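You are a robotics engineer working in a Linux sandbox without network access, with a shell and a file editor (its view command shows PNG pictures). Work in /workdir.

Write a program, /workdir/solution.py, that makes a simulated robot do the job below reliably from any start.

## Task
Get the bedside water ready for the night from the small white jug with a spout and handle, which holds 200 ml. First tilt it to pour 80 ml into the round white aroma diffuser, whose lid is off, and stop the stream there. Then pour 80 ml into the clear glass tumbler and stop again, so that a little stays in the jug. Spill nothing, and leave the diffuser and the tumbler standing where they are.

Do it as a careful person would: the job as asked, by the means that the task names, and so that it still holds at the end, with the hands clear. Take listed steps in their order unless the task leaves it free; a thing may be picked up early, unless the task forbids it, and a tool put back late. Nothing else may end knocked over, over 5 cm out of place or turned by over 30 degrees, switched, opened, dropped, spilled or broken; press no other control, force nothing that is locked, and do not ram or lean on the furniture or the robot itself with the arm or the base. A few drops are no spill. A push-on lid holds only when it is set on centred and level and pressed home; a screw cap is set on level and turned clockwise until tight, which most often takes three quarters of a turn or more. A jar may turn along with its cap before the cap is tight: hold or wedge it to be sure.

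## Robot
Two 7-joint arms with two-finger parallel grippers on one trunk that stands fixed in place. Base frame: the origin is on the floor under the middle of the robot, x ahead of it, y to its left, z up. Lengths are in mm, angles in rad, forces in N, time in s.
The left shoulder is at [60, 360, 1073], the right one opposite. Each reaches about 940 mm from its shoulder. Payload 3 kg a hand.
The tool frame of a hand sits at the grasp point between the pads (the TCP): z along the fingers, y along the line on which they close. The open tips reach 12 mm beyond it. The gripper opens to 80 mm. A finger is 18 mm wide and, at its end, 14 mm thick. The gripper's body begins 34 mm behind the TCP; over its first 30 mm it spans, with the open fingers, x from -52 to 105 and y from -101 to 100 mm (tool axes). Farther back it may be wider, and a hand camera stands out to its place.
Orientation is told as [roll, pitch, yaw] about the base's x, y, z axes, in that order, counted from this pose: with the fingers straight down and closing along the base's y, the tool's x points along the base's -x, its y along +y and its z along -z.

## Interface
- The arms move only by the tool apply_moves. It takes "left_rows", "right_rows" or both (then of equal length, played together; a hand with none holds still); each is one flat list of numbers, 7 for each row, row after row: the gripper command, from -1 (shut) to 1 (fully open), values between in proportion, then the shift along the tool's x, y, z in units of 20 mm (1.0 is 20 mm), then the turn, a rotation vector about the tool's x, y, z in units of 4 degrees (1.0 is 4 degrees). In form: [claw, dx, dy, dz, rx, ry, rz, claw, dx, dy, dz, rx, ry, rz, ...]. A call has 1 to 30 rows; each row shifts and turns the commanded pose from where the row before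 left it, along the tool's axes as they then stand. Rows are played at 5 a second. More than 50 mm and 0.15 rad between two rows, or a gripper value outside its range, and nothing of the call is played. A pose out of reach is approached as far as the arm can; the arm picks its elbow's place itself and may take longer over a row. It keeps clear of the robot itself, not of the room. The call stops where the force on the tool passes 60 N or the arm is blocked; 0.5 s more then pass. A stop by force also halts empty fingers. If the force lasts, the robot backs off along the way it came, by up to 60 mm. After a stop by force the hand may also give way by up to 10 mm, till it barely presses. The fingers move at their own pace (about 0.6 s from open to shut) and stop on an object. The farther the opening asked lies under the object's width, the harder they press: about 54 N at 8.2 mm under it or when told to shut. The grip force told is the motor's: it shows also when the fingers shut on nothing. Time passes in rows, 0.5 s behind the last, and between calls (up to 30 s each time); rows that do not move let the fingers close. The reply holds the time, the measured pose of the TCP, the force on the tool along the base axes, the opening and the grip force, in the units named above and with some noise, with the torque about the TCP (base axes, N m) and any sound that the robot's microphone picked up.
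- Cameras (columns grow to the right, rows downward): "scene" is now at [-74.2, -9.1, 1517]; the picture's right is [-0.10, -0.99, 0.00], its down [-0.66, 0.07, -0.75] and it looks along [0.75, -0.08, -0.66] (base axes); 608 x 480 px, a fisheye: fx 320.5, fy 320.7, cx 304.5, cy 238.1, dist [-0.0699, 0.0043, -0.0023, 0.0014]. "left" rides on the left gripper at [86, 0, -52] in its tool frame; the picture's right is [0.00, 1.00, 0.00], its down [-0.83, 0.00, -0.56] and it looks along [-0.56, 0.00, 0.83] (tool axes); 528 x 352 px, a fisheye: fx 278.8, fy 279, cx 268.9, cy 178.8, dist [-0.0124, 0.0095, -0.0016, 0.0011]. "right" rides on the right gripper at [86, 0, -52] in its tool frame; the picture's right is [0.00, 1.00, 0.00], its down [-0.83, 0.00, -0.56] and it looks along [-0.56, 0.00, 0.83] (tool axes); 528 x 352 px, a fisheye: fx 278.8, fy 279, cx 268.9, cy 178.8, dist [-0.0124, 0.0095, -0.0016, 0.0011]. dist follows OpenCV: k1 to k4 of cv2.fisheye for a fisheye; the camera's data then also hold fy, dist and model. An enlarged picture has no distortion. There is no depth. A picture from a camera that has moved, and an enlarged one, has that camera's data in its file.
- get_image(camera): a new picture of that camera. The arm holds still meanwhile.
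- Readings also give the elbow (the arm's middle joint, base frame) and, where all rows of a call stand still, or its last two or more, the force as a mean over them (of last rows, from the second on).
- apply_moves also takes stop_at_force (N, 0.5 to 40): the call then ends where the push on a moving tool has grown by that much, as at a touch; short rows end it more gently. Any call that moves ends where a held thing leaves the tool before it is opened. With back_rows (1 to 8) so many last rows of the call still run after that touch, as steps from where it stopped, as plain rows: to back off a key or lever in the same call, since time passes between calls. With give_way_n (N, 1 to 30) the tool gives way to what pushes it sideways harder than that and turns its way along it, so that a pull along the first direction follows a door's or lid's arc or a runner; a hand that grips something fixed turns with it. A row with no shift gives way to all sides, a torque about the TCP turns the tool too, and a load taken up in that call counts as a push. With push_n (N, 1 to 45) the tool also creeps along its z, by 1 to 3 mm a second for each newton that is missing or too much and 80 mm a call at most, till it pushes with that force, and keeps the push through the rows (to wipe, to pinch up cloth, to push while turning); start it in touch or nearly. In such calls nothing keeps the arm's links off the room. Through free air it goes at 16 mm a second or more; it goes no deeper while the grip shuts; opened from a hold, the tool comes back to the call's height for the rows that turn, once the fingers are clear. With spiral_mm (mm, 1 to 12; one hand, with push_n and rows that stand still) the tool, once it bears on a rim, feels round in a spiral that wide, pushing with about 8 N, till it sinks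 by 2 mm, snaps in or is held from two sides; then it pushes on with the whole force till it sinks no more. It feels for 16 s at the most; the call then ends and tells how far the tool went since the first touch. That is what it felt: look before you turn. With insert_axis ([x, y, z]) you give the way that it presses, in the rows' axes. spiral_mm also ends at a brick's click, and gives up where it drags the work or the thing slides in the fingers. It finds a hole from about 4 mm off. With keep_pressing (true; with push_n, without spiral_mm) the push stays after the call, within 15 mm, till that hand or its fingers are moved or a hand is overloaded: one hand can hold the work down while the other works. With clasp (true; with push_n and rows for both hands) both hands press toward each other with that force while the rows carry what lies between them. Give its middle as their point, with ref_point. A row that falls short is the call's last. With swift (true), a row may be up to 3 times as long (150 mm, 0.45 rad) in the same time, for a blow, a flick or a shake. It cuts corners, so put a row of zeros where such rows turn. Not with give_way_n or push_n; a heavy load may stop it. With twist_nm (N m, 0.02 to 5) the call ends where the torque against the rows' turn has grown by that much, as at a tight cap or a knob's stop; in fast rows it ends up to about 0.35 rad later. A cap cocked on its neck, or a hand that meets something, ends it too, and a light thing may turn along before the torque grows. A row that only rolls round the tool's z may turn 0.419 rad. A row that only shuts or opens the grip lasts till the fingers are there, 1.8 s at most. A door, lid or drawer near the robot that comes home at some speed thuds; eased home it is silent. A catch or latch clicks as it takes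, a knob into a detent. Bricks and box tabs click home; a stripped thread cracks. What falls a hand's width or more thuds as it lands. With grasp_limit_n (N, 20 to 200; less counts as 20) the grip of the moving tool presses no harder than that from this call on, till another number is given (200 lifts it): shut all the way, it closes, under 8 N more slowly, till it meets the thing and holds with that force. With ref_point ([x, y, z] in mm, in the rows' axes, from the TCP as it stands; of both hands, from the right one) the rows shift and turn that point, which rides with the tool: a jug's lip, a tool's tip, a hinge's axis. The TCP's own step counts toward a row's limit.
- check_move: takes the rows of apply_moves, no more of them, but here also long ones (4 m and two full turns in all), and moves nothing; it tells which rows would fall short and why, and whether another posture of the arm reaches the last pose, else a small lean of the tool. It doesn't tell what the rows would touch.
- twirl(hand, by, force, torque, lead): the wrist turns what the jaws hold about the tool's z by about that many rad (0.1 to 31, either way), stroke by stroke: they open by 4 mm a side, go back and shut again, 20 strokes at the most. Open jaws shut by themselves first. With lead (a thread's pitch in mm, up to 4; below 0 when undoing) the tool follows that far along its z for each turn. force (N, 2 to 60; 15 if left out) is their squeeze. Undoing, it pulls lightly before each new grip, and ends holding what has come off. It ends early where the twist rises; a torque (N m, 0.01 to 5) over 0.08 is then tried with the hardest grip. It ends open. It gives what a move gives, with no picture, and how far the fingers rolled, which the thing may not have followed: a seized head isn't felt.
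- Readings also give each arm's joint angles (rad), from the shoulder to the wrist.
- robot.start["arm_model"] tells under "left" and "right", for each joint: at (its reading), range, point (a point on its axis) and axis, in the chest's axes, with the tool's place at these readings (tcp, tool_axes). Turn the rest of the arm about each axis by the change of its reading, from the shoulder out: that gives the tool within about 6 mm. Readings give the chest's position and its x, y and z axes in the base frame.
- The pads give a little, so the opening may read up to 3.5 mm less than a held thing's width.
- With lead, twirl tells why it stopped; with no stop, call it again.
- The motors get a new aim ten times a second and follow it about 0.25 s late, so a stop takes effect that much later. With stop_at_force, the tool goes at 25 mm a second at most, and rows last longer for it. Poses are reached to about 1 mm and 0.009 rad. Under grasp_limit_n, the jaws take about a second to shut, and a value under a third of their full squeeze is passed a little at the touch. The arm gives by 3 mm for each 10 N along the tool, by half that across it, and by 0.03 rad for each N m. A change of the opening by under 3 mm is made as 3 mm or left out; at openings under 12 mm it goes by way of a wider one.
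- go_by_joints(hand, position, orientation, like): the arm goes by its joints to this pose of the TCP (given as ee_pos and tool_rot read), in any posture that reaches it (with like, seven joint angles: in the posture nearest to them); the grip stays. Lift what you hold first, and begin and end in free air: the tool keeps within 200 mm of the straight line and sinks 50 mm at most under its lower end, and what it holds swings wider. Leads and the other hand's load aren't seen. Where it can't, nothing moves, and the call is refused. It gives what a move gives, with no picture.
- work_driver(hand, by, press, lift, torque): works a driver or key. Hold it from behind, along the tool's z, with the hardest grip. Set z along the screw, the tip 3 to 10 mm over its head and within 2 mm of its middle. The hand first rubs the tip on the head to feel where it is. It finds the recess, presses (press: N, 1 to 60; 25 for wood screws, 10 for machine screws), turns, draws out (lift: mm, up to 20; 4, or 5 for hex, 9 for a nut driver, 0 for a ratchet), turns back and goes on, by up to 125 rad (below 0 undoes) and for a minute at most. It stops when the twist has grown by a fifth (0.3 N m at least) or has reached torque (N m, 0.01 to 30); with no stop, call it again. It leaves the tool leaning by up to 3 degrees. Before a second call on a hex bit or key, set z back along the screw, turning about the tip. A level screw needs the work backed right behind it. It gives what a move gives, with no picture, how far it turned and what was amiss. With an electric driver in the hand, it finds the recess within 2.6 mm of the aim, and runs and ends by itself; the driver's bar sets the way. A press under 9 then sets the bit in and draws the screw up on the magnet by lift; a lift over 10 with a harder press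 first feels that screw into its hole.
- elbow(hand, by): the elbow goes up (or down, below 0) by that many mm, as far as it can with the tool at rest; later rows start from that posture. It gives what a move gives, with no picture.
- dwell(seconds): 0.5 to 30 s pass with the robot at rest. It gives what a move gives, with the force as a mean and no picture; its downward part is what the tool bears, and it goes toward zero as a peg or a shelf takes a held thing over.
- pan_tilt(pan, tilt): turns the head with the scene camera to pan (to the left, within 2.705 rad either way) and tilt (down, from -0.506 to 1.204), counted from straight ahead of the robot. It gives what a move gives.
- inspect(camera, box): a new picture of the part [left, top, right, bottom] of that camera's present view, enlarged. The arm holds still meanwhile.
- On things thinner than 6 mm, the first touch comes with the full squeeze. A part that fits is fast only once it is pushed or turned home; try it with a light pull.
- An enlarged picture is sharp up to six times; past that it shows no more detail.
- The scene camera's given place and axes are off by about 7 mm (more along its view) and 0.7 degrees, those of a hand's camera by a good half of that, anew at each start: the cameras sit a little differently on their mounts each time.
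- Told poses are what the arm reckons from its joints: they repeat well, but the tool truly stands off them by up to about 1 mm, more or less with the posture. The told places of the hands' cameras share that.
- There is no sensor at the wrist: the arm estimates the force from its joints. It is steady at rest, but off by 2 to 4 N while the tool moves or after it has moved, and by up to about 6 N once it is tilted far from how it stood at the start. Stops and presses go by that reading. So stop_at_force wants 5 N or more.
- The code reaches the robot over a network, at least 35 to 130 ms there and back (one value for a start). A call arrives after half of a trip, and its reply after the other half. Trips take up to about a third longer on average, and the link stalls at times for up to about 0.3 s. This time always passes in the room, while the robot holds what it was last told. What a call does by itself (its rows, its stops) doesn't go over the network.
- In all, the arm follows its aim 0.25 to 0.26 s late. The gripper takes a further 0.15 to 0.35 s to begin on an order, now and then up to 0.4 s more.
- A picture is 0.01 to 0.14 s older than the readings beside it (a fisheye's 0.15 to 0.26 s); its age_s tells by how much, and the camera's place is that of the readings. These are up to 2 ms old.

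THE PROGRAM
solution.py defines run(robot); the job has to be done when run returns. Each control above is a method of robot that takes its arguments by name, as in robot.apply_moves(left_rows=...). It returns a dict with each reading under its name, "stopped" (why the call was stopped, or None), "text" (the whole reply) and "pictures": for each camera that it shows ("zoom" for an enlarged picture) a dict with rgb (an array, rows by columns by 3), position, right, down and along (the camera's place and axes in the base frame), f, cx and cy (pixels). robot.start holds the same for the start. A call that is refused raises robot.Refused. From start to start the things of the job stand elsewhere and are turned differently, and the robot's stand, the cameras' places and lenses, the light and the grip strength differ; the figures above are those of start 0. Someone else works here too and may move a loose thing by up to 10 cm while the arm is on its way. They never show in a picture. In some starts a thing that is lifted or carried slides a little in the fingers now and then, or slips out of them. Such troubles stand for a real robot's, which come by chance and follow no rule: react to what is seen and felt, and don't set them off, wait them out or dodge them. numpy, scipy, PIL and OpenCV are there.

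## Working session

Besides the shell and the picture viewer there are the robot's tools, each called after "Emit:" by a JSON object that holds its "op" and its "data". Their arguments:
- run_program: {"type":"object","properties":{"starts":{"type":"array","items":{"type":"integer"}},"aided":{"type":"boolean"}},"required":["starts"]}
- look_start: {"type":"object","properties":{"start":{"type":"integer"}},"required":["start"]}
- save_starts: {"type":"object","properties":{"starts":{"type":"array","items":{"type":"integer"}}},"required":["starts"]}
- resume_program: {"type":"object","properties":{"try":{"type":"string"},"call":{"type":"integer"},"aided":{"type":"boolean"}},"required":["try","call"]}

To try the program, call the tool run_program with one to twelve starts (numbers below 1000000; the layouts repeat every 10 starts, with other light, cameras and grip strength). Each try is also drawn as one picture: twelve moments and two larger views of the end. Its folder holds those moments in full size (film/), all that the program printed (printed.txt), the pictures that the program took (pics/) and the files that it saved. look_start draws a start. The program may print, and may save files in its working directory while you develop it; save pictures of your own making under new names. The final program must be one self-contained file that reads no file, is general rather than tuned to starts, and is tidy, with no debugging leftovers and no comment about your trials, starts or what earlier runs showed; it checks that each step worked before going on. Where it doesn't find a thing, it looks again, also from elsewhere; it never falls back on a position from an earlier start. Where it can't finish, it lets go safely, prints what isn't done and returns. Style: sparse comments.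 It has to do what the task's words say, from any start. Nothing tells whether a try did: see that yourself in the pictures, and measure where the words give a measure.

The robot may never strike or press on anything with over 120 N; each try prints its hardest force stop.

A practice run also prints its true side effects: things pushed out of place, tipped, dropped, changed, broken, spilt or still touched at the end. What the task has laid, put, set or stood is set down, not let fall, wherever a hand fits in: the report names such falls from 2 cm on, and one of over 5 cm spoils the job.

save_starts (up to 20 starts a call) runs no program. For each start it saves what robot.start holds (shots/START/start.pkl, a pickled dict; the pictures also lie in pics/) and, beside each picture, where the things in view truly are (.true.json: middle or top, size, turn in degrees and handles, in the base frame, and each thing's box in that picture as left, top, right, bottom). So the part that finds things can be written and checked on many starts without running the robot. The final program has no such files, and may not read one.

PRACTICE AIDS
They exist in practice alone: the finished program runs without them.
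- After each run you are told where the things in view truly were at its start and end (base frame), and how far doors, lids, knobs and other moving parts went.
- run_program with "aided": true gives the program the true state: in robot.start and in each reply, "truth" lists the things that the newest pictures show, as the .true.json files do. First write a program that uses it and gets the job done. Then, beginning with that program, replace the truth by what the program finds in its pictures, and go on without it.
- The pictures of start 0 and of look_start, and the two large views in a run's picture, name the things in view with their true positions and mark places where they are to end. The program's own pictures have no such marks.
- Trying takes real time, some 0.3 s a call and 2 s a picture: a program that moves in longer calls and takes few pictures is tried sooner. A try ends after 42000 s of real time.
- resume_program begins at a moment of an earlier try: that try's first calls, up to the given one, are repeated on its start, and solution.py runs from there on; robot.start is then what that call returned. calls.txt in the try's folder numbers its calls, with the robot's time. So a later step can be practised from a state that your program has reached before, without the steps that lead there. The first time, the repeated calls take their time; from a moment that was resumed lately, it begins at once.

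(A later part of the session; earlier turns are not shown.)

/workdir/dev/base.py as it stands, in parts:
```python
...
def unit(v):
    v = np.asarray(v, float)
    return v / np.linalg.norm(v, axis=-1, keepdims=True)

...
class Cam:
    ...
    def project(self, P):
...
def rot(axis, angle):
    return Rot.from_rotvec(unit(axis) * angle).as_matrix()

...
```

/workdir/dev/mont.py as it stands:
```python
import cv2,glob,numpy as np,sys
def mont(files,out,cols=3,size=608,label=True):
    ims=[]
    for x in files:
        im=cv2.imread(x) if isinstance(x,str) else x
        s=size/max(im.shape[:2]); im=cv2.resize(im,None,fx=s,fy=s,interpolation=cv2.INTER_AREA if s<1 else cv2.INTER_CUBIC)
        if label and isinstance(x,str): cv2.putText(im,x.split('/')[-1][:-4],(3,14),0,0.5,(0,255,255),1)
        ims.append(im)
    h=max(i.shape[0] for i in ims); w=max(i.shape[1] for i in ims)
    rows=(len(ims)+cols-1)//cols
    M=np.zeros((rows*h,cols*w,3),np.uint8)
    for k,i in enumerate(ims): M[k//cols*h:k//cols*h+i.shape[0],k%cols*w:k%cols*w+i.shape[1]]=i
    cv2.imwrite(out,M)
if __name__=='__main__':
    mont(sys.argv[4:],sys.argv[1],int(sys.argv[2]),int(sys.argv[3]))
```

Emit:
{"op": "run_program", "data": {"starts": [0], "aided": true}}

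```text
start 0: the program ran to its end; ended at 13 s after 29 calls; force stops 0; side effects: none; picture: runs/005_start0/film.png
truly, at the start (base frame, mm): milk jug middle [459.0, -158.0, 550.0], turned 40.0 degrees; aroma diffuser middle [634.0, -213.0, 576.0], turned -140.0 degrees; tumbler middle [390.0, -72.0, 546.0], turned 136.0 degrees; fan head middle [614.0, -18.0, 722.0], turned to -0.0 degrees (shut 0.0, open 25.0); fan rotor middle [626.0, -33.0, 722.0], turned to -0.0 degrees (shut 0.0, open 360.0); parcel scale tare button middle [596.0, -302.0, 524.0], slid to -0.0 (shut 0.0, open 3.0); desk fan plug middle [642.0, 169.0, 590.0], turned -50.0 degrees; fan high button middle [514.0, -2.0, 523.0], slid to -0.0 (shut 0.0, open 3.0); fan low button middle [509.0, 20.0, 523.0], slid to -0.0 (shut 0.0, open 3.0); parcel scale middle [615.0, -226.0, 516.0], turned -126.0 degrees; desk fan middle [563.0, 25.0, 589.0], turned 40.0 degrees; fan off button middle [508.0, 45.0, 523.0], slid to -0.0 (shut 0.0, open 3.0); desk fan cord middle [604.0, 147.0, 517.0]; jar candle middle [769.0, -198.0, 548.0], turned -140.0 degrees; diffuser lid middle [701.0, -9.0, 520.0], turned -140.0 degrees
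truly, at the end (base frame, mm): milk jug middle [459.0, -158.0, 550.0], turned 40.0 degrees; aroma diffuser middle [634.0, -213.0, 576.0], turned -140.0 degrees; tumbler middle [390.0, -72.0, 546.0], turned 136.0 degrees; parcel scale tare button middle [596.0, -302.0, 524.0], slid to -0.0 (shut 0.0, open 3.0); aroma diffuser power button middle [601.0, -157.0, 576.0], slid to -0.0 (shut 0.0, open 3.0); parcel scale middle [615.0, -226.0, 516.0], turned -126.0 degrees; fan rotor middle [626.0, -33.0, 722.0], turned to -0.0 degrees (shut 0.0, open 360.0); fan head middle [614.0, -18.0, 722.0], turned to -0.0 degrees (shut 0.0, open 25.0); top bedside drawer middle [509.0, -182.0, 383.0], slid to 41.3 (shut 0.0, open 292.0); jar candle middle [769.0, -198.0, 548.0], turned -140.0 degrees; pendant light switch rocker middle [524.0, 409.0, 1243.0], turned to -7.0 degrees (shut -7.0, open 7.0); fan high button middle [514.0, -2.0, 523.0], slid to -0.0 (shut 0.0, open 3.0); desk fan middle [563.0, 25.0, 589.0], turned 40.0 degrees; fan off button middle [508.0, 45.0, 523.0], slid to -0.0 (shut 0.0, open 3.0); diffuser lid middle [701.0, -9.0, 520.0], turned -140.0 degrees; desk fan plug middle [642.0, 169.0, 590.0], turned -50.0 degrees
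truly, parts that move: fan head turns from 0 (shut) to 25 (open) degrees: -0 at the start, -0 to -0 on the way, -0 at the end; fan rotor turns from 0 (shut) to 360 (open) degrees: -0 at the start, -0 to -0 on the way, -0 at the end; parcel scale tare button slides from 0 (shut) to 3 (open) mm: -0 at the start, -0 to -0 on the way, -0 at the end; fan high button slides from 0 (shut) to 3 (open) mm: -0 at the start, -0 to -0 on the way, -0 at the end; fan low button slides from 0 (shut) to 3 (open) mm: -0 at the start, -0 to -0 on the way, -0 at the end; fan off button slides from 0 (shut) to 3 (open) mm: -0 at the start, -0 to -0 on the way, -0 at the end; pendant light switch rocker turns from -7 (shut) to 7 (open) degrees: -7 at the start, -7 to -7 on the way, -7 at the end; top bedside drawer slides from 0 (shut) to 292 (open) mm: 41.3 at the start, 41.3 to 41.3 on the way, 41.3 at the end
left t 3.5 err [-0.3  0.4  0.3] [-0.002 -0.002 -0.002] q [0.382, -0.234, -0.112, 2.681, -0.038, 0.693, 0.3] F [0.3, -2.3, 0.0] gap 80.0
clock: 3.5
left_ee_pos: [449.7, 250.4, 950.3]
left_tool_rot: [-0.002, -0.002, -0.002]
left_force: [0.3, -2.3, 0.0]
left_ft_torque: [0.28, 0.07, 0.27]
left_finger_gap: 80.0
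left_grip_force: 0.0
left_joint angles: [0.382, -0.234, -0.112, 2.681, -0.038, 0.693, 0.3]
left_elbow: [69.2, 366.1, 1399.0]
right_ee_pos: [539.0, -398.7, 858.3]
right_tool_rot: [0.0, 0.0, -0.002]
right_force: [0.4, 0.2, -0.6]
right_ft_torque: [0.02, 0.0, -0.17]
right_finger_gap: 80.0
right_grip_force: 0.0
right_joint angles: [-0.04, 0.192, -0.038, 2.468, 0.016, 0.482, -0.089]
right_elbow: [201.0, -369.0, 1366.9]
left joints allow a turn about the tool's z of: [4.712, -1.92]
chest position: [0.2, -0.1, 1073.1]
chest axes: [[1.0, 0.0001, -0.0001], [-0.0001, 1.0, 0.0002], [0.0001, -0.0002, 1.0]]
head pan, tilt: [-0.15, 0.899] dict_keys([])
[ 419.17355855 -191.41835233  760.40019286]
right t 6.0 err [-0.4  0.6 -0.4] [ 0.001 -0.001 -0.   ] q [0.286, 0.38, 0.136, 2.531, -0.257, 0.485, -0.037] F [0.2, 0.1, -0.9] gap 80.0
[ 385.22217534 -219.90694546  706.12859991]
right t 7.3 err [0.7 0.5 0.3] [ 0.001 -0.001  0.002] q [0.449, 0.571, -0.145, 2.751, -0.405, -0.295, 0.026] F [0.2, 0.8, -0.3] gap 80.0
[ 340.15337965 -257.7241553   659.25051979]
right t 8.5 err [32.4 27.1 34.4] [-0.201  0.24  -0.001] q [0.401, 0.691, -0.106, 2.801, -0.274, -0.578, -0.122] F [0.2, 1.1, -0.5] gap 80.0
[ 420.211733   -303.94586716  659.25051979]
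right t 9.8 err [-40.8  62.5  31. ] [-0.242  0.145 -0.593] q [-0.098, 0.742, 0.33, 2.798, 0.087, -0.569, -0.745] F [0.0, 1.0, -0.3] gap 80.0
[ 492.3922472  -304.69399354  680.61329843]
right t 12.6 err [ 0.2 -0.   0.3] [ 0.004 -0.     0.002] q [-0.925, 0.983, 0.7, 2.323, -0.67, 0.384, -1.641] F [0.4, -0.3, -0.6] gap 80.0
```

```bash
cd /workdir; python3 dev/mont.py pics/z.png 4 480 runs/005_start0/pics/*zoom.png
```

```text
(no output)
```

View /workdir/pics/z.png

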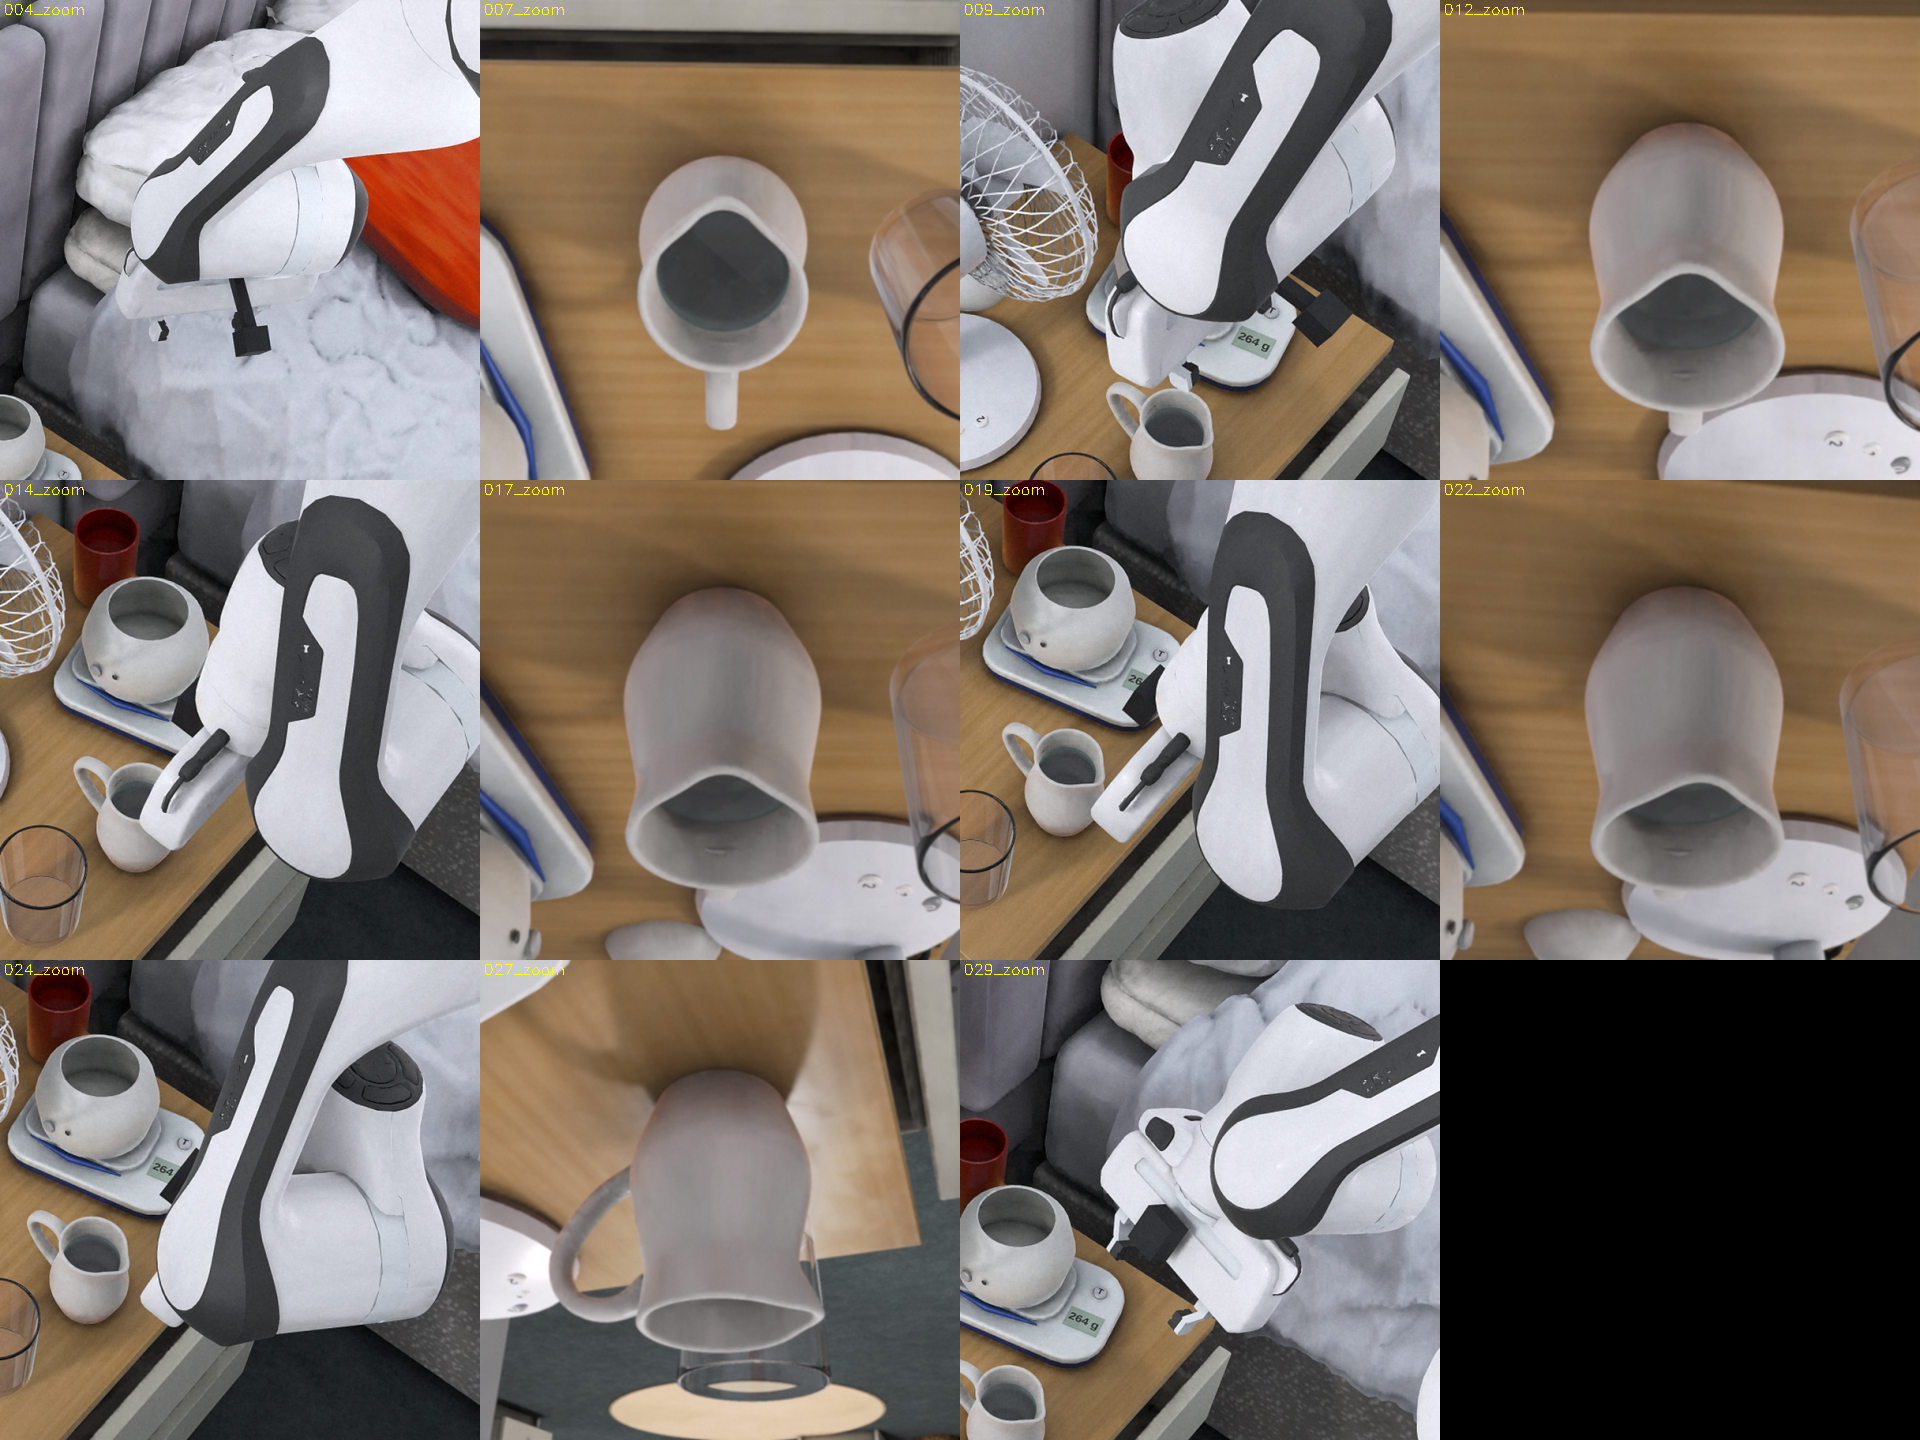

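```bash
cd /workdir; cat > dev/util.py <<'E'
import sys,glob,os
sys.path.insert(0,'/workdir/dev')
from base import *
from mont import mont
def load(f):
    f=f.replace('.png','').replace('.json','')
    p=json.load(open(f+'.json')); p['rgb']=cv2.imread(f+'.png')[...,::-1].copy()
    return Cam(p)
def ortho(C,o,ex,ey,w,h,s):
    X,Y=np.meshgrid(np.arange(-w,w,1/s),np.arange(-h,h,1/s))
    uv=C.project(np.asarray(o)+X[...,None]*ex+Y[...,None]*ey).astype(np.float32)
    return cv2.remap(C.rgb[...,::-1].copy(),uv[...,0],uv[...,1],cv2.INTER_CUBIC)
def grid(im,w,h,s,d=10):
    im=im.copy()
    for x in range(-w,w+1):
        if x%d==0:
            cv2.line(im,(int((x+w)*s),0),(int((x+w)*s),im.shape[0]),(0,255,0) if x==0 else (255,200,0),1); cv2.putText(im,str(x),(int((x+w)*s)+2,10),0,.35,(0,255,255))
    for y in range(-h,h+1):
        if y%d==0:
            cv2.line(im,(0,int((y+h)*s)),(im.shape[1],int((y+h)*s)),(0,255,0) if y==0 else (255,200,0),1); cv2.putText(im,str(-y),(2,int((y+h)*s)-2),0,.35,(0,255,255))
    return im
E
python3 - <<'E'
import sys; sys.path.insert(0,'dev')
from util import *
ja=np.radians(40); h=np.array([np.cos(ja),np.sin(ja),0]); n=np.array([-h[1],h[0],0]); ax=np.array([459,-158,550.])-20*h
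a=ortho(load('runs/005_start0/pics/027_zoom'),ax,h,np.array([0,0,-1.]),90,70,5)
b=ortho(load('runs/005_start0/pics/007_zoom'),ax+[0,0,50],h,-n,90,70,5)
c=ortho(load('runs/005_start0/pics/017_zoom'),ax,n,np.array([0,0,-1.]),90,70,5)
d=ortho(load('runs/005_start0/pics/012_zoom'),ax+[0,0,50],h,-n,90,70,5)
mont([cv2.addWeighted(x,.6,grid(x,90,70,5),.4,0) for x in (a,b,c,d)],'pics/z.png',2,900)
E
```

```text
(no output)
```

View /workdir/pics/z.png

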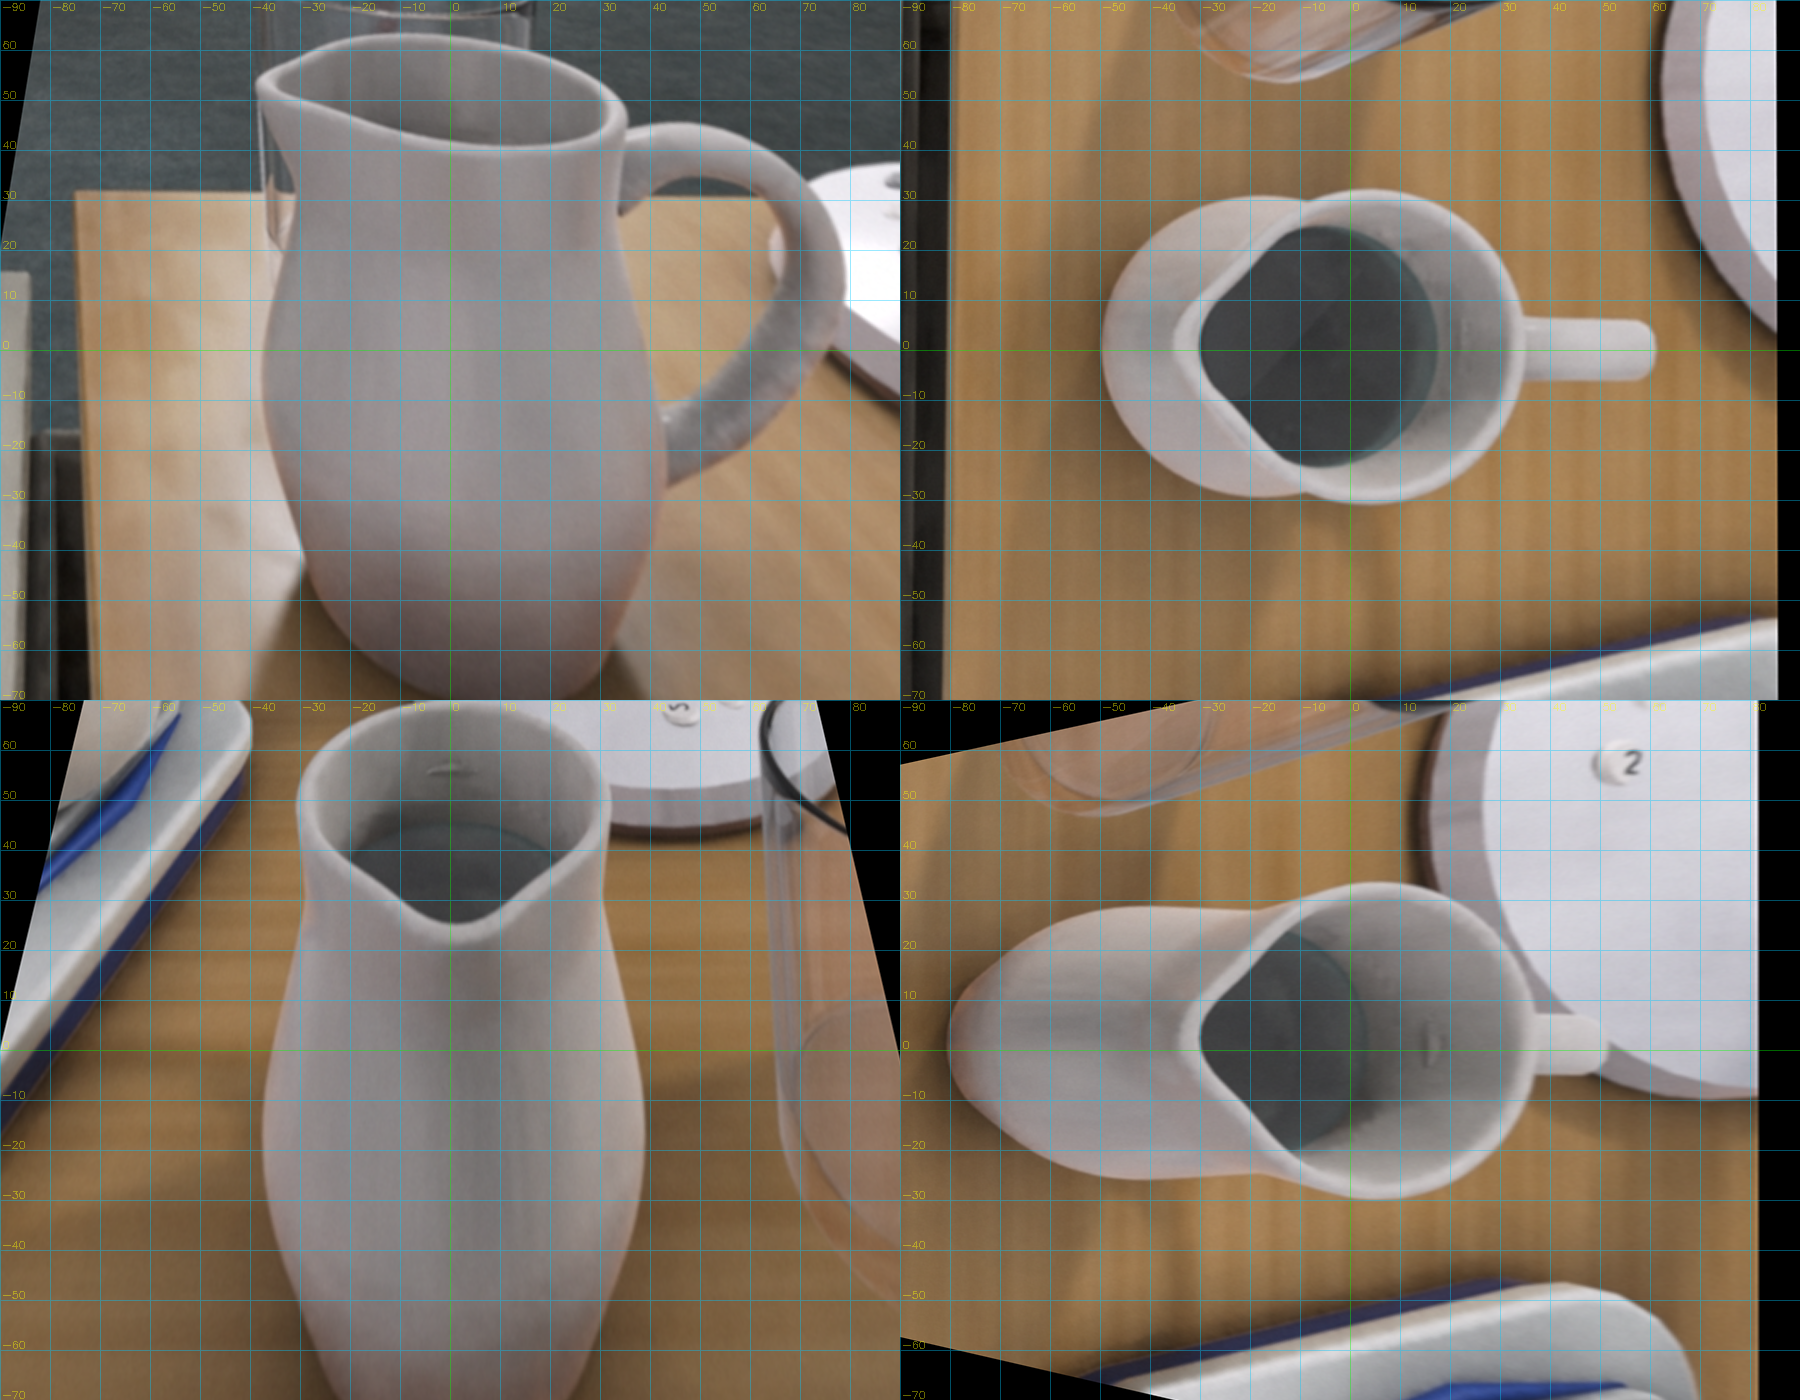

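```bash
cd /workdir; cat >> dev/base.py <<'E'

class Chain:
    def __init__(self, start, hand):
        m = start['arm_model'][hand]
        self.at, self.range = np.array(m['at']), np.array(m['range'])
        o = np.array(start['chest position'])
        self.point, self.axis = np.array(m['point']) + o, unit(m['axis'])
        self.tcp, self.R = np.array(m['tcp']) + o, np.array(m['tool_axes']).T
    def fk(self, q):
        M = Rot.from_rotvec(self.axis * (q - self.at)[:, None]).as_matrix()
        R, t, P, A = np.eye(3), np.zeros(3), [], []
        for i in range(7):
            P.append(R @ self.point[i] + t); A.append(R @ self.axis[i])
            t = t + R @ (self.point[i] - M[i] @ self.point[i]); R = R @ M[i]
        return R @ self.tcp + t, R @ self.R, np.array(P), np.array(A)
    def ik(self, p, R, q, n=30, pull=0.0):
        q = np.array(q, float)
        for _ in range(n):
            p0, R0, P, A = self.fk(q)
            e = np.r_[(p - p0) / 300, Rot.from_matrix(R @ R0.T).as_rotvec()]
            J = np.vstack([np.cross(A, p0 - P).T / 300, A.T])
            Ji = J.T @ np.linalg.inv(J @ J.T + 1e-4 * np.eye(6))
            lo, hi = q - self.range[:, 0], self.range[:, 1] - q
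            g = np.clip(0.5 - lo, 0, None) - np.clip(0.5 - hi, 0, None)
            g[2] -= pull * q[2]
            dq = Ji @ e + (np.eye(7) - Ji @ J) @ g * 0.5
            q = np.clip(q + dq * min(1, 0.3 / (np.abs(dq).max() + 1e-9)), self.range[:, 0], self.range[:, 1])
        p0, R0, P, A = self.fk(q)
        return q, np.linalg.norm(p - p0) + 300 * np.linalg.norm(Rot.from_matrix(R @ R0.T).as_rotvec())

Z = np.array([0, 0, 1.0])
LIP = np.array([-37.0, 0, 100])
def jug_R(psi, th):
    return rot(Z, psi) @ rot([0, 1, 0], -th)
def grasp_in_jug(lean, z=80.):
    return np.array([0, 0, z]), rot([0, 1, 0], lean) @ np.diag([1.0, -1, -1])
E
cat > dev/k1.py <<'E'
from util import *
np.set_printoptions(precision=2,suppress=True,linewidth=200)
def truth(s):
    T={}
    for f in glob.glob(f'/workdir/shots/{s}/pics/*.true.json')+glob.glob(f'/workdir/shots/{s%10+10}/pics/*.true.json'):
        for t in json.load(open(f))['things']: T[t['name']]=t
    return T
if __name__=='__main__':
  for s in [0,1,8]:
    T=truth(s); st=pickle.load(open(f'/workdir/shots/{s}/start.pkl','rb'))
    ty=np.radians(T['desk fan']['yaw'])
    for hand in ['right','left']:
      ch=Chain(st,hand)
      gp,gR=grasp_in_jug(np.radians(10))
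      for name in ['aroma diffuser','tumbler']:
        m=np.r_[T[name]['centre'][:2],T[name]['foot_top_z'][1]]
        for ta in ([180,200,220] if name!='tumbler' else [0,45,90,135,180,225,270,315]):
            psi=ty+np.radians(ta)+np.pi
            out=[]
            q=ch.at.copy(); 
            for th in np.radians([0,15,30,45,60,75,90]):
                Rj=jug_R(psi,th); o=m+[0,0,20+80*max(0,1-th/0.8)]-Rj@LIP
                if th==0:
                    best=None
                    for q7 in [-3,-1,1.5]:
                        q0=ch.at.copy(); q0[6]=q7
                        qq,e=ch.ik(o+Rj@gp,Rj@gR,q0,pull=.3)
                        if best is None or e<best[1]-1: best=(qq,e)
                    q=best[0]
                q,e=ch.ik(o+Rj@gp,Rj@gR,q,pull=.3); out.append((q,e))
            print(s,hand,name[:5],ta,out[0][0],out[-1][0],np.round([e for _,e in out]))
E
cd dev; python3 k1.py
```

```text
0 right aroma 180 [ 0.04  0.94  0.27  1.66 -0.44  0.77 -3.27] [-0.61  1.68  0.57  1.73 -1.1  -0.58 -3.63] [  0.   0.   0.   0.  77. 197. 195.]
0 right aroma 200 [-0.12  0.97  0.46  1.7  -0.75  0.8  -3.41] [-1.43  1.73  1.    1.99 -1.28  0.09 -3.65] [  0.   0.   0.   0.   0. 171. 365.]
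0 right aroma 220 [-0.24  1.01  0.61  1.75 -1.    0.83 -3.58] [-1.52  1.73  1.08  1.99 -1.04  0.45 -3.65] [  0.   0.  20.  84. 204. 355. 506.]
0 right tumbl 0 [ 0.65  0.74  0.11  2.6   0.21 -0.37 -0.17] [0.71 1.4  0.   1.16 0.01 1.98 0.01] [0. 0. 0. 0. 0. 0. 0.]
0 right tumbl 45 [ 0.31  0.74  0.31  2.55  0.27 -0.24 -1.22] [ 0.96  1.28 -0.01  1.43 -0.52  1.76 -0.22] [0. 0. 0. 0. 0. 0. 0.]
0 right tumbl 90 [ 0.43  0.71  0.21  2.4   0.53  0.08 -2.21] [ 1.31  1.13 -0.2   1.89 -0.99  1.31 -0.21] [0. 0. 0. 0. 0. 0. 0.]
0 right tumbl 135 [ 0.55  0.72  0.09  2.28  0.19  0.28 -2.62] [ 2.46  1.73 -0.85  2.29 -0.61  0.16 -0.25] [ 0.  0.  0.  0.  0. 45. 61.]
0 right tumbl 180 [ 0.65  0.73  0.05  2.22 -0.1   0.36 -3.05] [ 2.45  1.73 -0.56  2.32  0.87 -0.58 -1.55] [  0.   0.   0. 184. 415. 647. 286.]
0 right tumbl 225 [ 0.48  0.75  0.22  2.23 -0.78  0.41 -3.22] [-0.69  1.73  0.58  1.81 -2.11 -0.58 -3.28] [  0.   0.   0.  71. 134.  71. 112.]
0 right tumbl 270 [ 0.34  0.76  0.35  2.29 -1.32  0.42 -3.52] [-1.54  1.73  0.83  2.17 -1.03  1.07 -3.65] [  0.   4.  82. 186. 329. 508. 671.]
0 right tumbl 315 [ 0.96  0.75  0.07  2.44  1.02 -0.24  0.09] [0.47 1.27 0.01 1.45 0.55 1.75 0.23] [0. 0. 0. 0. 0. 0. 0.]
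0 left aroma 180 [ 0.68  1.6   0.09  0.35  0.08  1.22 -1.79] [ 1.19  1.73 -0.84  0.35 -0.35  1.47 -1.08] [ 35.  31.  38.  53.  67. 105. 166.]
0 left aroma 200 [ 0.68  1.52  0.08  0.53  0.1   1.07 -1.46] [ 1.28  1.63 -0.84  0.53 -0.14  1.67 -1.04] [ 10.  22.  45.  79. 114. 158. 211.]
0 left aroma 220 [ 0.72  1.36 -0.    0.85  0.2   0.85 -1.15] [ 1.13  1.73 -0.63  0.25 -0.1   2.06 -0.9 ] [  0.  17.  57. 109. 162. 216. 273.]
0 left tumbl 0 [ 1.39  0.86 -0.32  2.06  0.25  0.3   1.63] [0.59 1.23 0.01 1.56 1.24 1.49 0.34] [0. 0. 0. 0. 0. 0. 0.]
0 left tumbl 45 [ 0.59  0.93  0.37  1.85 -0.73  0.66 -3.32] [-0.14  1.73  0.64  1.49 -1.9  -0.58 -3.16] [  0.   0.   0.   0.   1.   0. 122.]
0 left tumbl 90 [ 0.89  0.89  0.02  1.83 -0.02  0.6  -3.09] [ 2.05  1.73 -0.76  1.97  0.73 -0.58 -1.94] [  0.   0.   0.  33. 237. 444. 189.]
0 left tumbl 135 [ 0.84  0.86  0.02  1.91  0.22  0.51 -2.57] [ 1.95  1.38 -0.71  1.92 -1.48  0.7   0.01] [ 0.  0.  0.  0.  0. 70.  1.]
0 left tumbl 180 [ 0.83  0.81  0.03  2.07  0.51  0.31 -2.08] [ 1.25  1.26 -0.02  1.49 -1.15  1.53 -0.37] [0. 0. 0. 0. 0. 0. 0.]
0 left tumbl 225 [ 0.87  0.79  0.09  2.18  0.85  0.07 -1.58] [ 1.18  1.73 -0.14  0.35 -0.51  2.21 -0.55] [ 0.  0.  0.  0.  0.  0. 92.]
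0 left tumbl 270 [ 1.05  0.8   0.03  2.21  0.96 -0.07 -0.77] [0.89 1.57 0.03 0.68 0.01 2.25 0.04] [ 0.  0.  0.  0.  0.  0. 65.]
0 left tumbl 315 [ 1.28  0.81 -0.22  2.23  0.23  0.03  0.82] [0.66 1.68 0.05 0.62 0.64 2.08 0.51] [0. 0. 0. 0. 0. 0. 0.]
1 right aroma 180 [ 0.4   1.07  0.19  1.36 -0.28  0.9  -3.25] [-0.01  1.55  0.38  1.66 -0.7  -0.58 -3.48] [  0.   0.   0.   0.  46. 210. 323.]
1 right aroma 200 [ 0.25  1.09  0.41  1.4  -0.6   0.92 -3.39] [-0.27  1.73  0.69  1.21 -1.68 -0.58 -3.05] [  0.   0.   0.   0.   0.   0. 102.]
1 right aroma 220 [ 0.13  1.12  0.58  1.47 -0.87  0.94 -3.57] [-0.98  1.73  1.21  1.85 -1.08  0.28 -3.65] [  0.   0.   0.  47. 158. 302. 415.]
1 right tumbl 0 [ 1.07  0.76  0.12  2.38  0.7  -0.22 -0.35] [0.91 1.59 0.09 0.72 0.11 2.2  0.17] [ 0.  0.  0.  0.  0.  0. 25.]
1 right tumbl 45 [ 0.77  0.76  0.24  2.39  0.43 -0.15 -1.08] [ 1.21  1.55 -0.02  0.85 -0.42  2.08 -0.3 ] [0. 0. 0. 0. 0. 0. 0.]
1 right tumbl 90 [ 0.77  0.75  0.18  2.27  0.42  0.12 -1.89] [ 1.37  1.24 -0.02  1.55 -0.98  1.58 -0.31] [0. 0. 0. 0. 0. 0. 0.]
1 right tumbl 135 [ 0.85  0.78  0.09  2.12  0.2   0.36 -2.43] [ 1.91  1.21 -0.5   1.99 -1.41  0.93 -0.06] [0. 0. 0. 0. 0. 0. 0.]
1 right tumbl 180 [ 0.94  0.81  0.06  2.02 -0.03  0.48 -2.93] [ 2.4   1.73 -0.68  2.09  0.94 -0.58 -1.91] [  0.   0.   0.  75. 232. 176. 188.]
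1 right tumbl 225 [ 0.8   0.83  0.24  2.02 -0.57  0.53 -3.23] [-0.19  1.73  0.58  1.88 -1.44 -0.58 -3.65] [  0.   0.   0.  37. 171. 216.  94.]
1 right tumbl 270 [ 0.55  0.88  0.49  2.09 -1.18  0.6  -3.53] [-1.17  1.73  0.84  2.16 -1.06  0.77 -3.65] [  0.   0.  38. 131. 277. 463. 657.]
1 right tumbl 315 [ 1.43  0.77 -0.24  2.35  0.14 -0.02  1.1 ] [0.74 1.35 0.01 1.29 0.73 1.77 0.34] [0. 0. 0. 0. 0. 0. 0.]
1 left aroma 180 [ 0.54  1.03  0.    1.45  0.26  0.72 -2.  ] [ 0.89  1.44 -0.01  1.03 -1.36  1.5  -0.67] [0. 0. 0. 0. 0. 0. 0.]
1 left aroma 200 [ 0.55  0.98 -0.    1.57  0.32  0.59 -1.71] [ 1.1   1.59 -0.52  0.71 -0.55  1.65 -0.85] [ 0.  0.  0.  0.  0.  0. 73.]
1 left aroma 220 [ 0.58  0.94 -0.01  1.68  0.37  0.47 -1.4 ] [ 1.09  1.63 -0.73  0.51 -0.15  1.94 -0.88] [  0.   0.   0.   0.   4.  76. 145.]
1 left tumbl 0 [ 0.62  0.69  0.19  2.4  -1.36  0.3  -3.36] [-1.63  1.73  0.69  2.28 -1.13  1.12 -3.65] [  0.   0.  19. 152. 288. 490. 668.]
1 left tumbl 45 [ 0.72  0.69  0.11  2.37 -0.72  0.28 -3.17] [-0.83  1.73  0.54  1.96 -2.25 -0.49 -3.33] [  0.   0.   0. 161. 245. 265. 147.]
1 left tumbl 90 [ 0.75  0.68  0.06  2.38 -0.13  0.26 -2.98] [ 2.75  1.73 -0.4   2.39  1.05 -0.58 -1.6 ] [  0.   0.  22. 253. 468. 188. 267.]
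1 left tumbl 135 [ 0.62  0.68  0.14  2.44  0.21  0.16 -2.6 ] [ 2.42  1.52 -0.75  2.31 -1.08  0.44  0.08] [0. 0. 0. 0. 0. 6. 1.]
1 left tumbl 180 [ 0.4   0.7   0.31  2.56  0.33 -0.08 -2.03] [ 1.59  1.13 -0.29  2.   -0.82  1.22 -0.2 ] [0. 0. 0. 0. 0. 0. 0.]
1 left tumbl 225 [ 0.47  0.73  0.21  2.69 -0.01 -0.37 -0.92] [ 1.09  1.21 -0.01  1.61 -0.46  1.68 -0.15] [0. 0. 0. 0. 0. 0. 0.]
1 left tumbl 270 [ 0.84  0.74  0.05  2.72  0.11 -0.5   0.01] [0.82 1.27 0.   1.45 0.06 1.82 0.02] [0. 0. 0. 0. 0. 0. 0.]
1 left tumbl 315 [ 1.08  0.72 -0.25  2.31 -2.19 -0.03 -3.17] [ 0.48  1.55 -0.34  0.62 -2.37 -0.58 -2.82] [  0.   0.   2. 165. 372. 633. 936.]
8 right aroma 180 [ 0.47  1.31  0.21  0.92 -0.3   1.1  -3.34] [ 0.04  1.73  0.52  1.16 -0.96 -0.58 -3.3 ] [  0.   0.   0.   0.   0.  79. 123.]
8 right aroma 200 [ 0.37  1.29  0.41  1.02 -0.59  1.08 -3.54] [-0.67  1.73  1.29  1.67 -1.24  0.03 -3.65] [  0.   0.   0.   0.  39. 218. 328.]
8 right aroma 220 [ 1.02  1.28 -0.58  1.18  0.53  0.95  1.97] [0.34 1.32 0.01 1.3  1.74 1.26 0.52] [0. 0. 0. 0. 0. 0. 0.]
8 right tumbl 0 [ 1.14  0.85 -0.03  2.14  0.81 -0.02 -0.6 ] [0.93 1.59 0.05 0.51 0.01 2.32 0.06] [  0.   0.   0.   0.   0.  49. 123.]
8 right tumbl 45 [ 0.9   0.84  0.08  2.11  0.65  0.09 -1.39] [ 1.26  1.73 -0.36  0.24 -0.29  2.24 -0.61] [  0.   0.   0.   0.   0.   0. 159.]
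8 right tumbl 90 [ 0.84  0.87  0.06  1.97  0.41  0.34 -1.98] [ 1.28  1.35 -0.01  1.34 -1.15  1.56 -0.43] [0. 0. 0. 0. 0. 0. 0.]
8 right tumbl 135 [ 0.87  0.93  0.04  1.79  0.17  0.56 -2.52] [ 1.72  1.27 -0.49  1.81 -1.65  0.93 -0.05] [ 0.  0.  0.  0.  0. 67.  0.]
8 right tumbl 180 [ 0.93  0.96  0.03  1.7  -0.04  0.65 -3.07] [ 1.97  1.73 -0.76  1.84  0.72 -0.58 -2.06] [  0.   0.   0.   0. 192. 385. 186.]
8 right tumbl 225 [ 0.64  1.01  0.39  1.73 -0.73  0.71 -3.33] [ 0.01  1.73  0.65  1.34 -1.87 -0.58 -3.09] [  0.   0.   0.   0.   0.   0. 148.]
8 right tumbl 270 [ 1.42  0.93 -0.32  1.95  0.26  0.36  1.64] [0.65 1.3  0.01 1.44 1.26 1.5  0.39] [0. 0. 0. 0. 0. 0. 0.]
8 right tumbl 315 [ 1.3   0.86 -0.21  2.13  0.12  0.08  0.92] [0.64 1.73 0.31 0.38 0.4  2.13 0.63] [ 0.  0.  0.  0.  0.  0. 95.]
8 left aroma 180 [ 0.45  1.05  0.01  1.43  0.26  0.71 -1.98] [ 0.8   1.5  -0.01  0.95 -1.35  1.51 -0.69] [0. 0. 0. 0. 0. 0. 0.]
8 left aroma 200 [ 0.46  1.    0.    1.56  0.31  0.58 -1.69] [ 0.97  1.68 -0.54  0.51 -0.56  1.72 -0.9 ] [ 0.  0.  0.  0.  0.  2. 89.]
8 left aroma 220 [ 0.48  0.96 -0.    1.67  0.36  0.46 -1.37] [ 0.97  1.73 -0.74  0.44 -0.09  1.99 -0.84] [  0.   0.   0.   0.  11.  61. 123.]
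8 left tumbl 0 [ 0.4   0.73  0.22  2.34 -1.39  0.32 -3.44] [-1.69  1.73  0.78  2.19 -1.06  1.15 -3.65] [  0.   0.  73. 191. 334. 520. 682.]
8 left tumbl 45 [ 0.48  0.73  0.15  2.31 -0.81  0.32 -3.19] [-0.8   1.73  0.54  1.83 -2.2  -0.58 -3.26] [  0.   0.   0. 110. 161.  53. 118.]
8 left tumbl 90 [ 0.58  0.72  0.05  2.31 -0.15  0.29 -3.04] [ 0.37  1.13  0.    3.04 -0.25 -0.58 -3.41] [  0.   0.   2. 231. 469. 724. 936.]
8 left tumbl 135 [ 0.46  0.72  0.11  2.36  0.17  0.21 -2.64] [ 2.51  1.73 -0.78  2.36 -0.49  0.13 -0.28] [ 0.  0.  0.  0.  0. 43. 82.]
8 left tumbl 180 [ 0.27  0.72  0.27  2.48  0.35 -0.01 -2.11] [ 1.37  1.15 -0.28  1.97 -0.93  1.21 -0.18] [0. 0. 0. 0. 0. 0. 0.]
8 left tumbl 225 [ 0.25  0.76  0.24  2.62  0.05 -0.31 -1.07] [ 0.92  1.25 -0.01  1.55 -0.53  1.69 -0.18] [0. 0. 0. 0. 0. 0. 0.]
8 left tumbl 270 [ 0.6   0.77  0.07  2.66  0.1  -0.46 -0.11] [ 0.66  1.34 -0.    1.32 -0.    1.88 -0.  ] [0. 0. 0. 0. 0. 0. 0.]
8 left tumbl 315 [ 0.89  0.77 -0.25  2.24 -2.28 -0.05 -3.16] [ 0.12  1.73 -0.51  0.1  -2.21 -0.58 -2.6 ] [   0.    0.   35.  215.  446.  740. 1115.]
```

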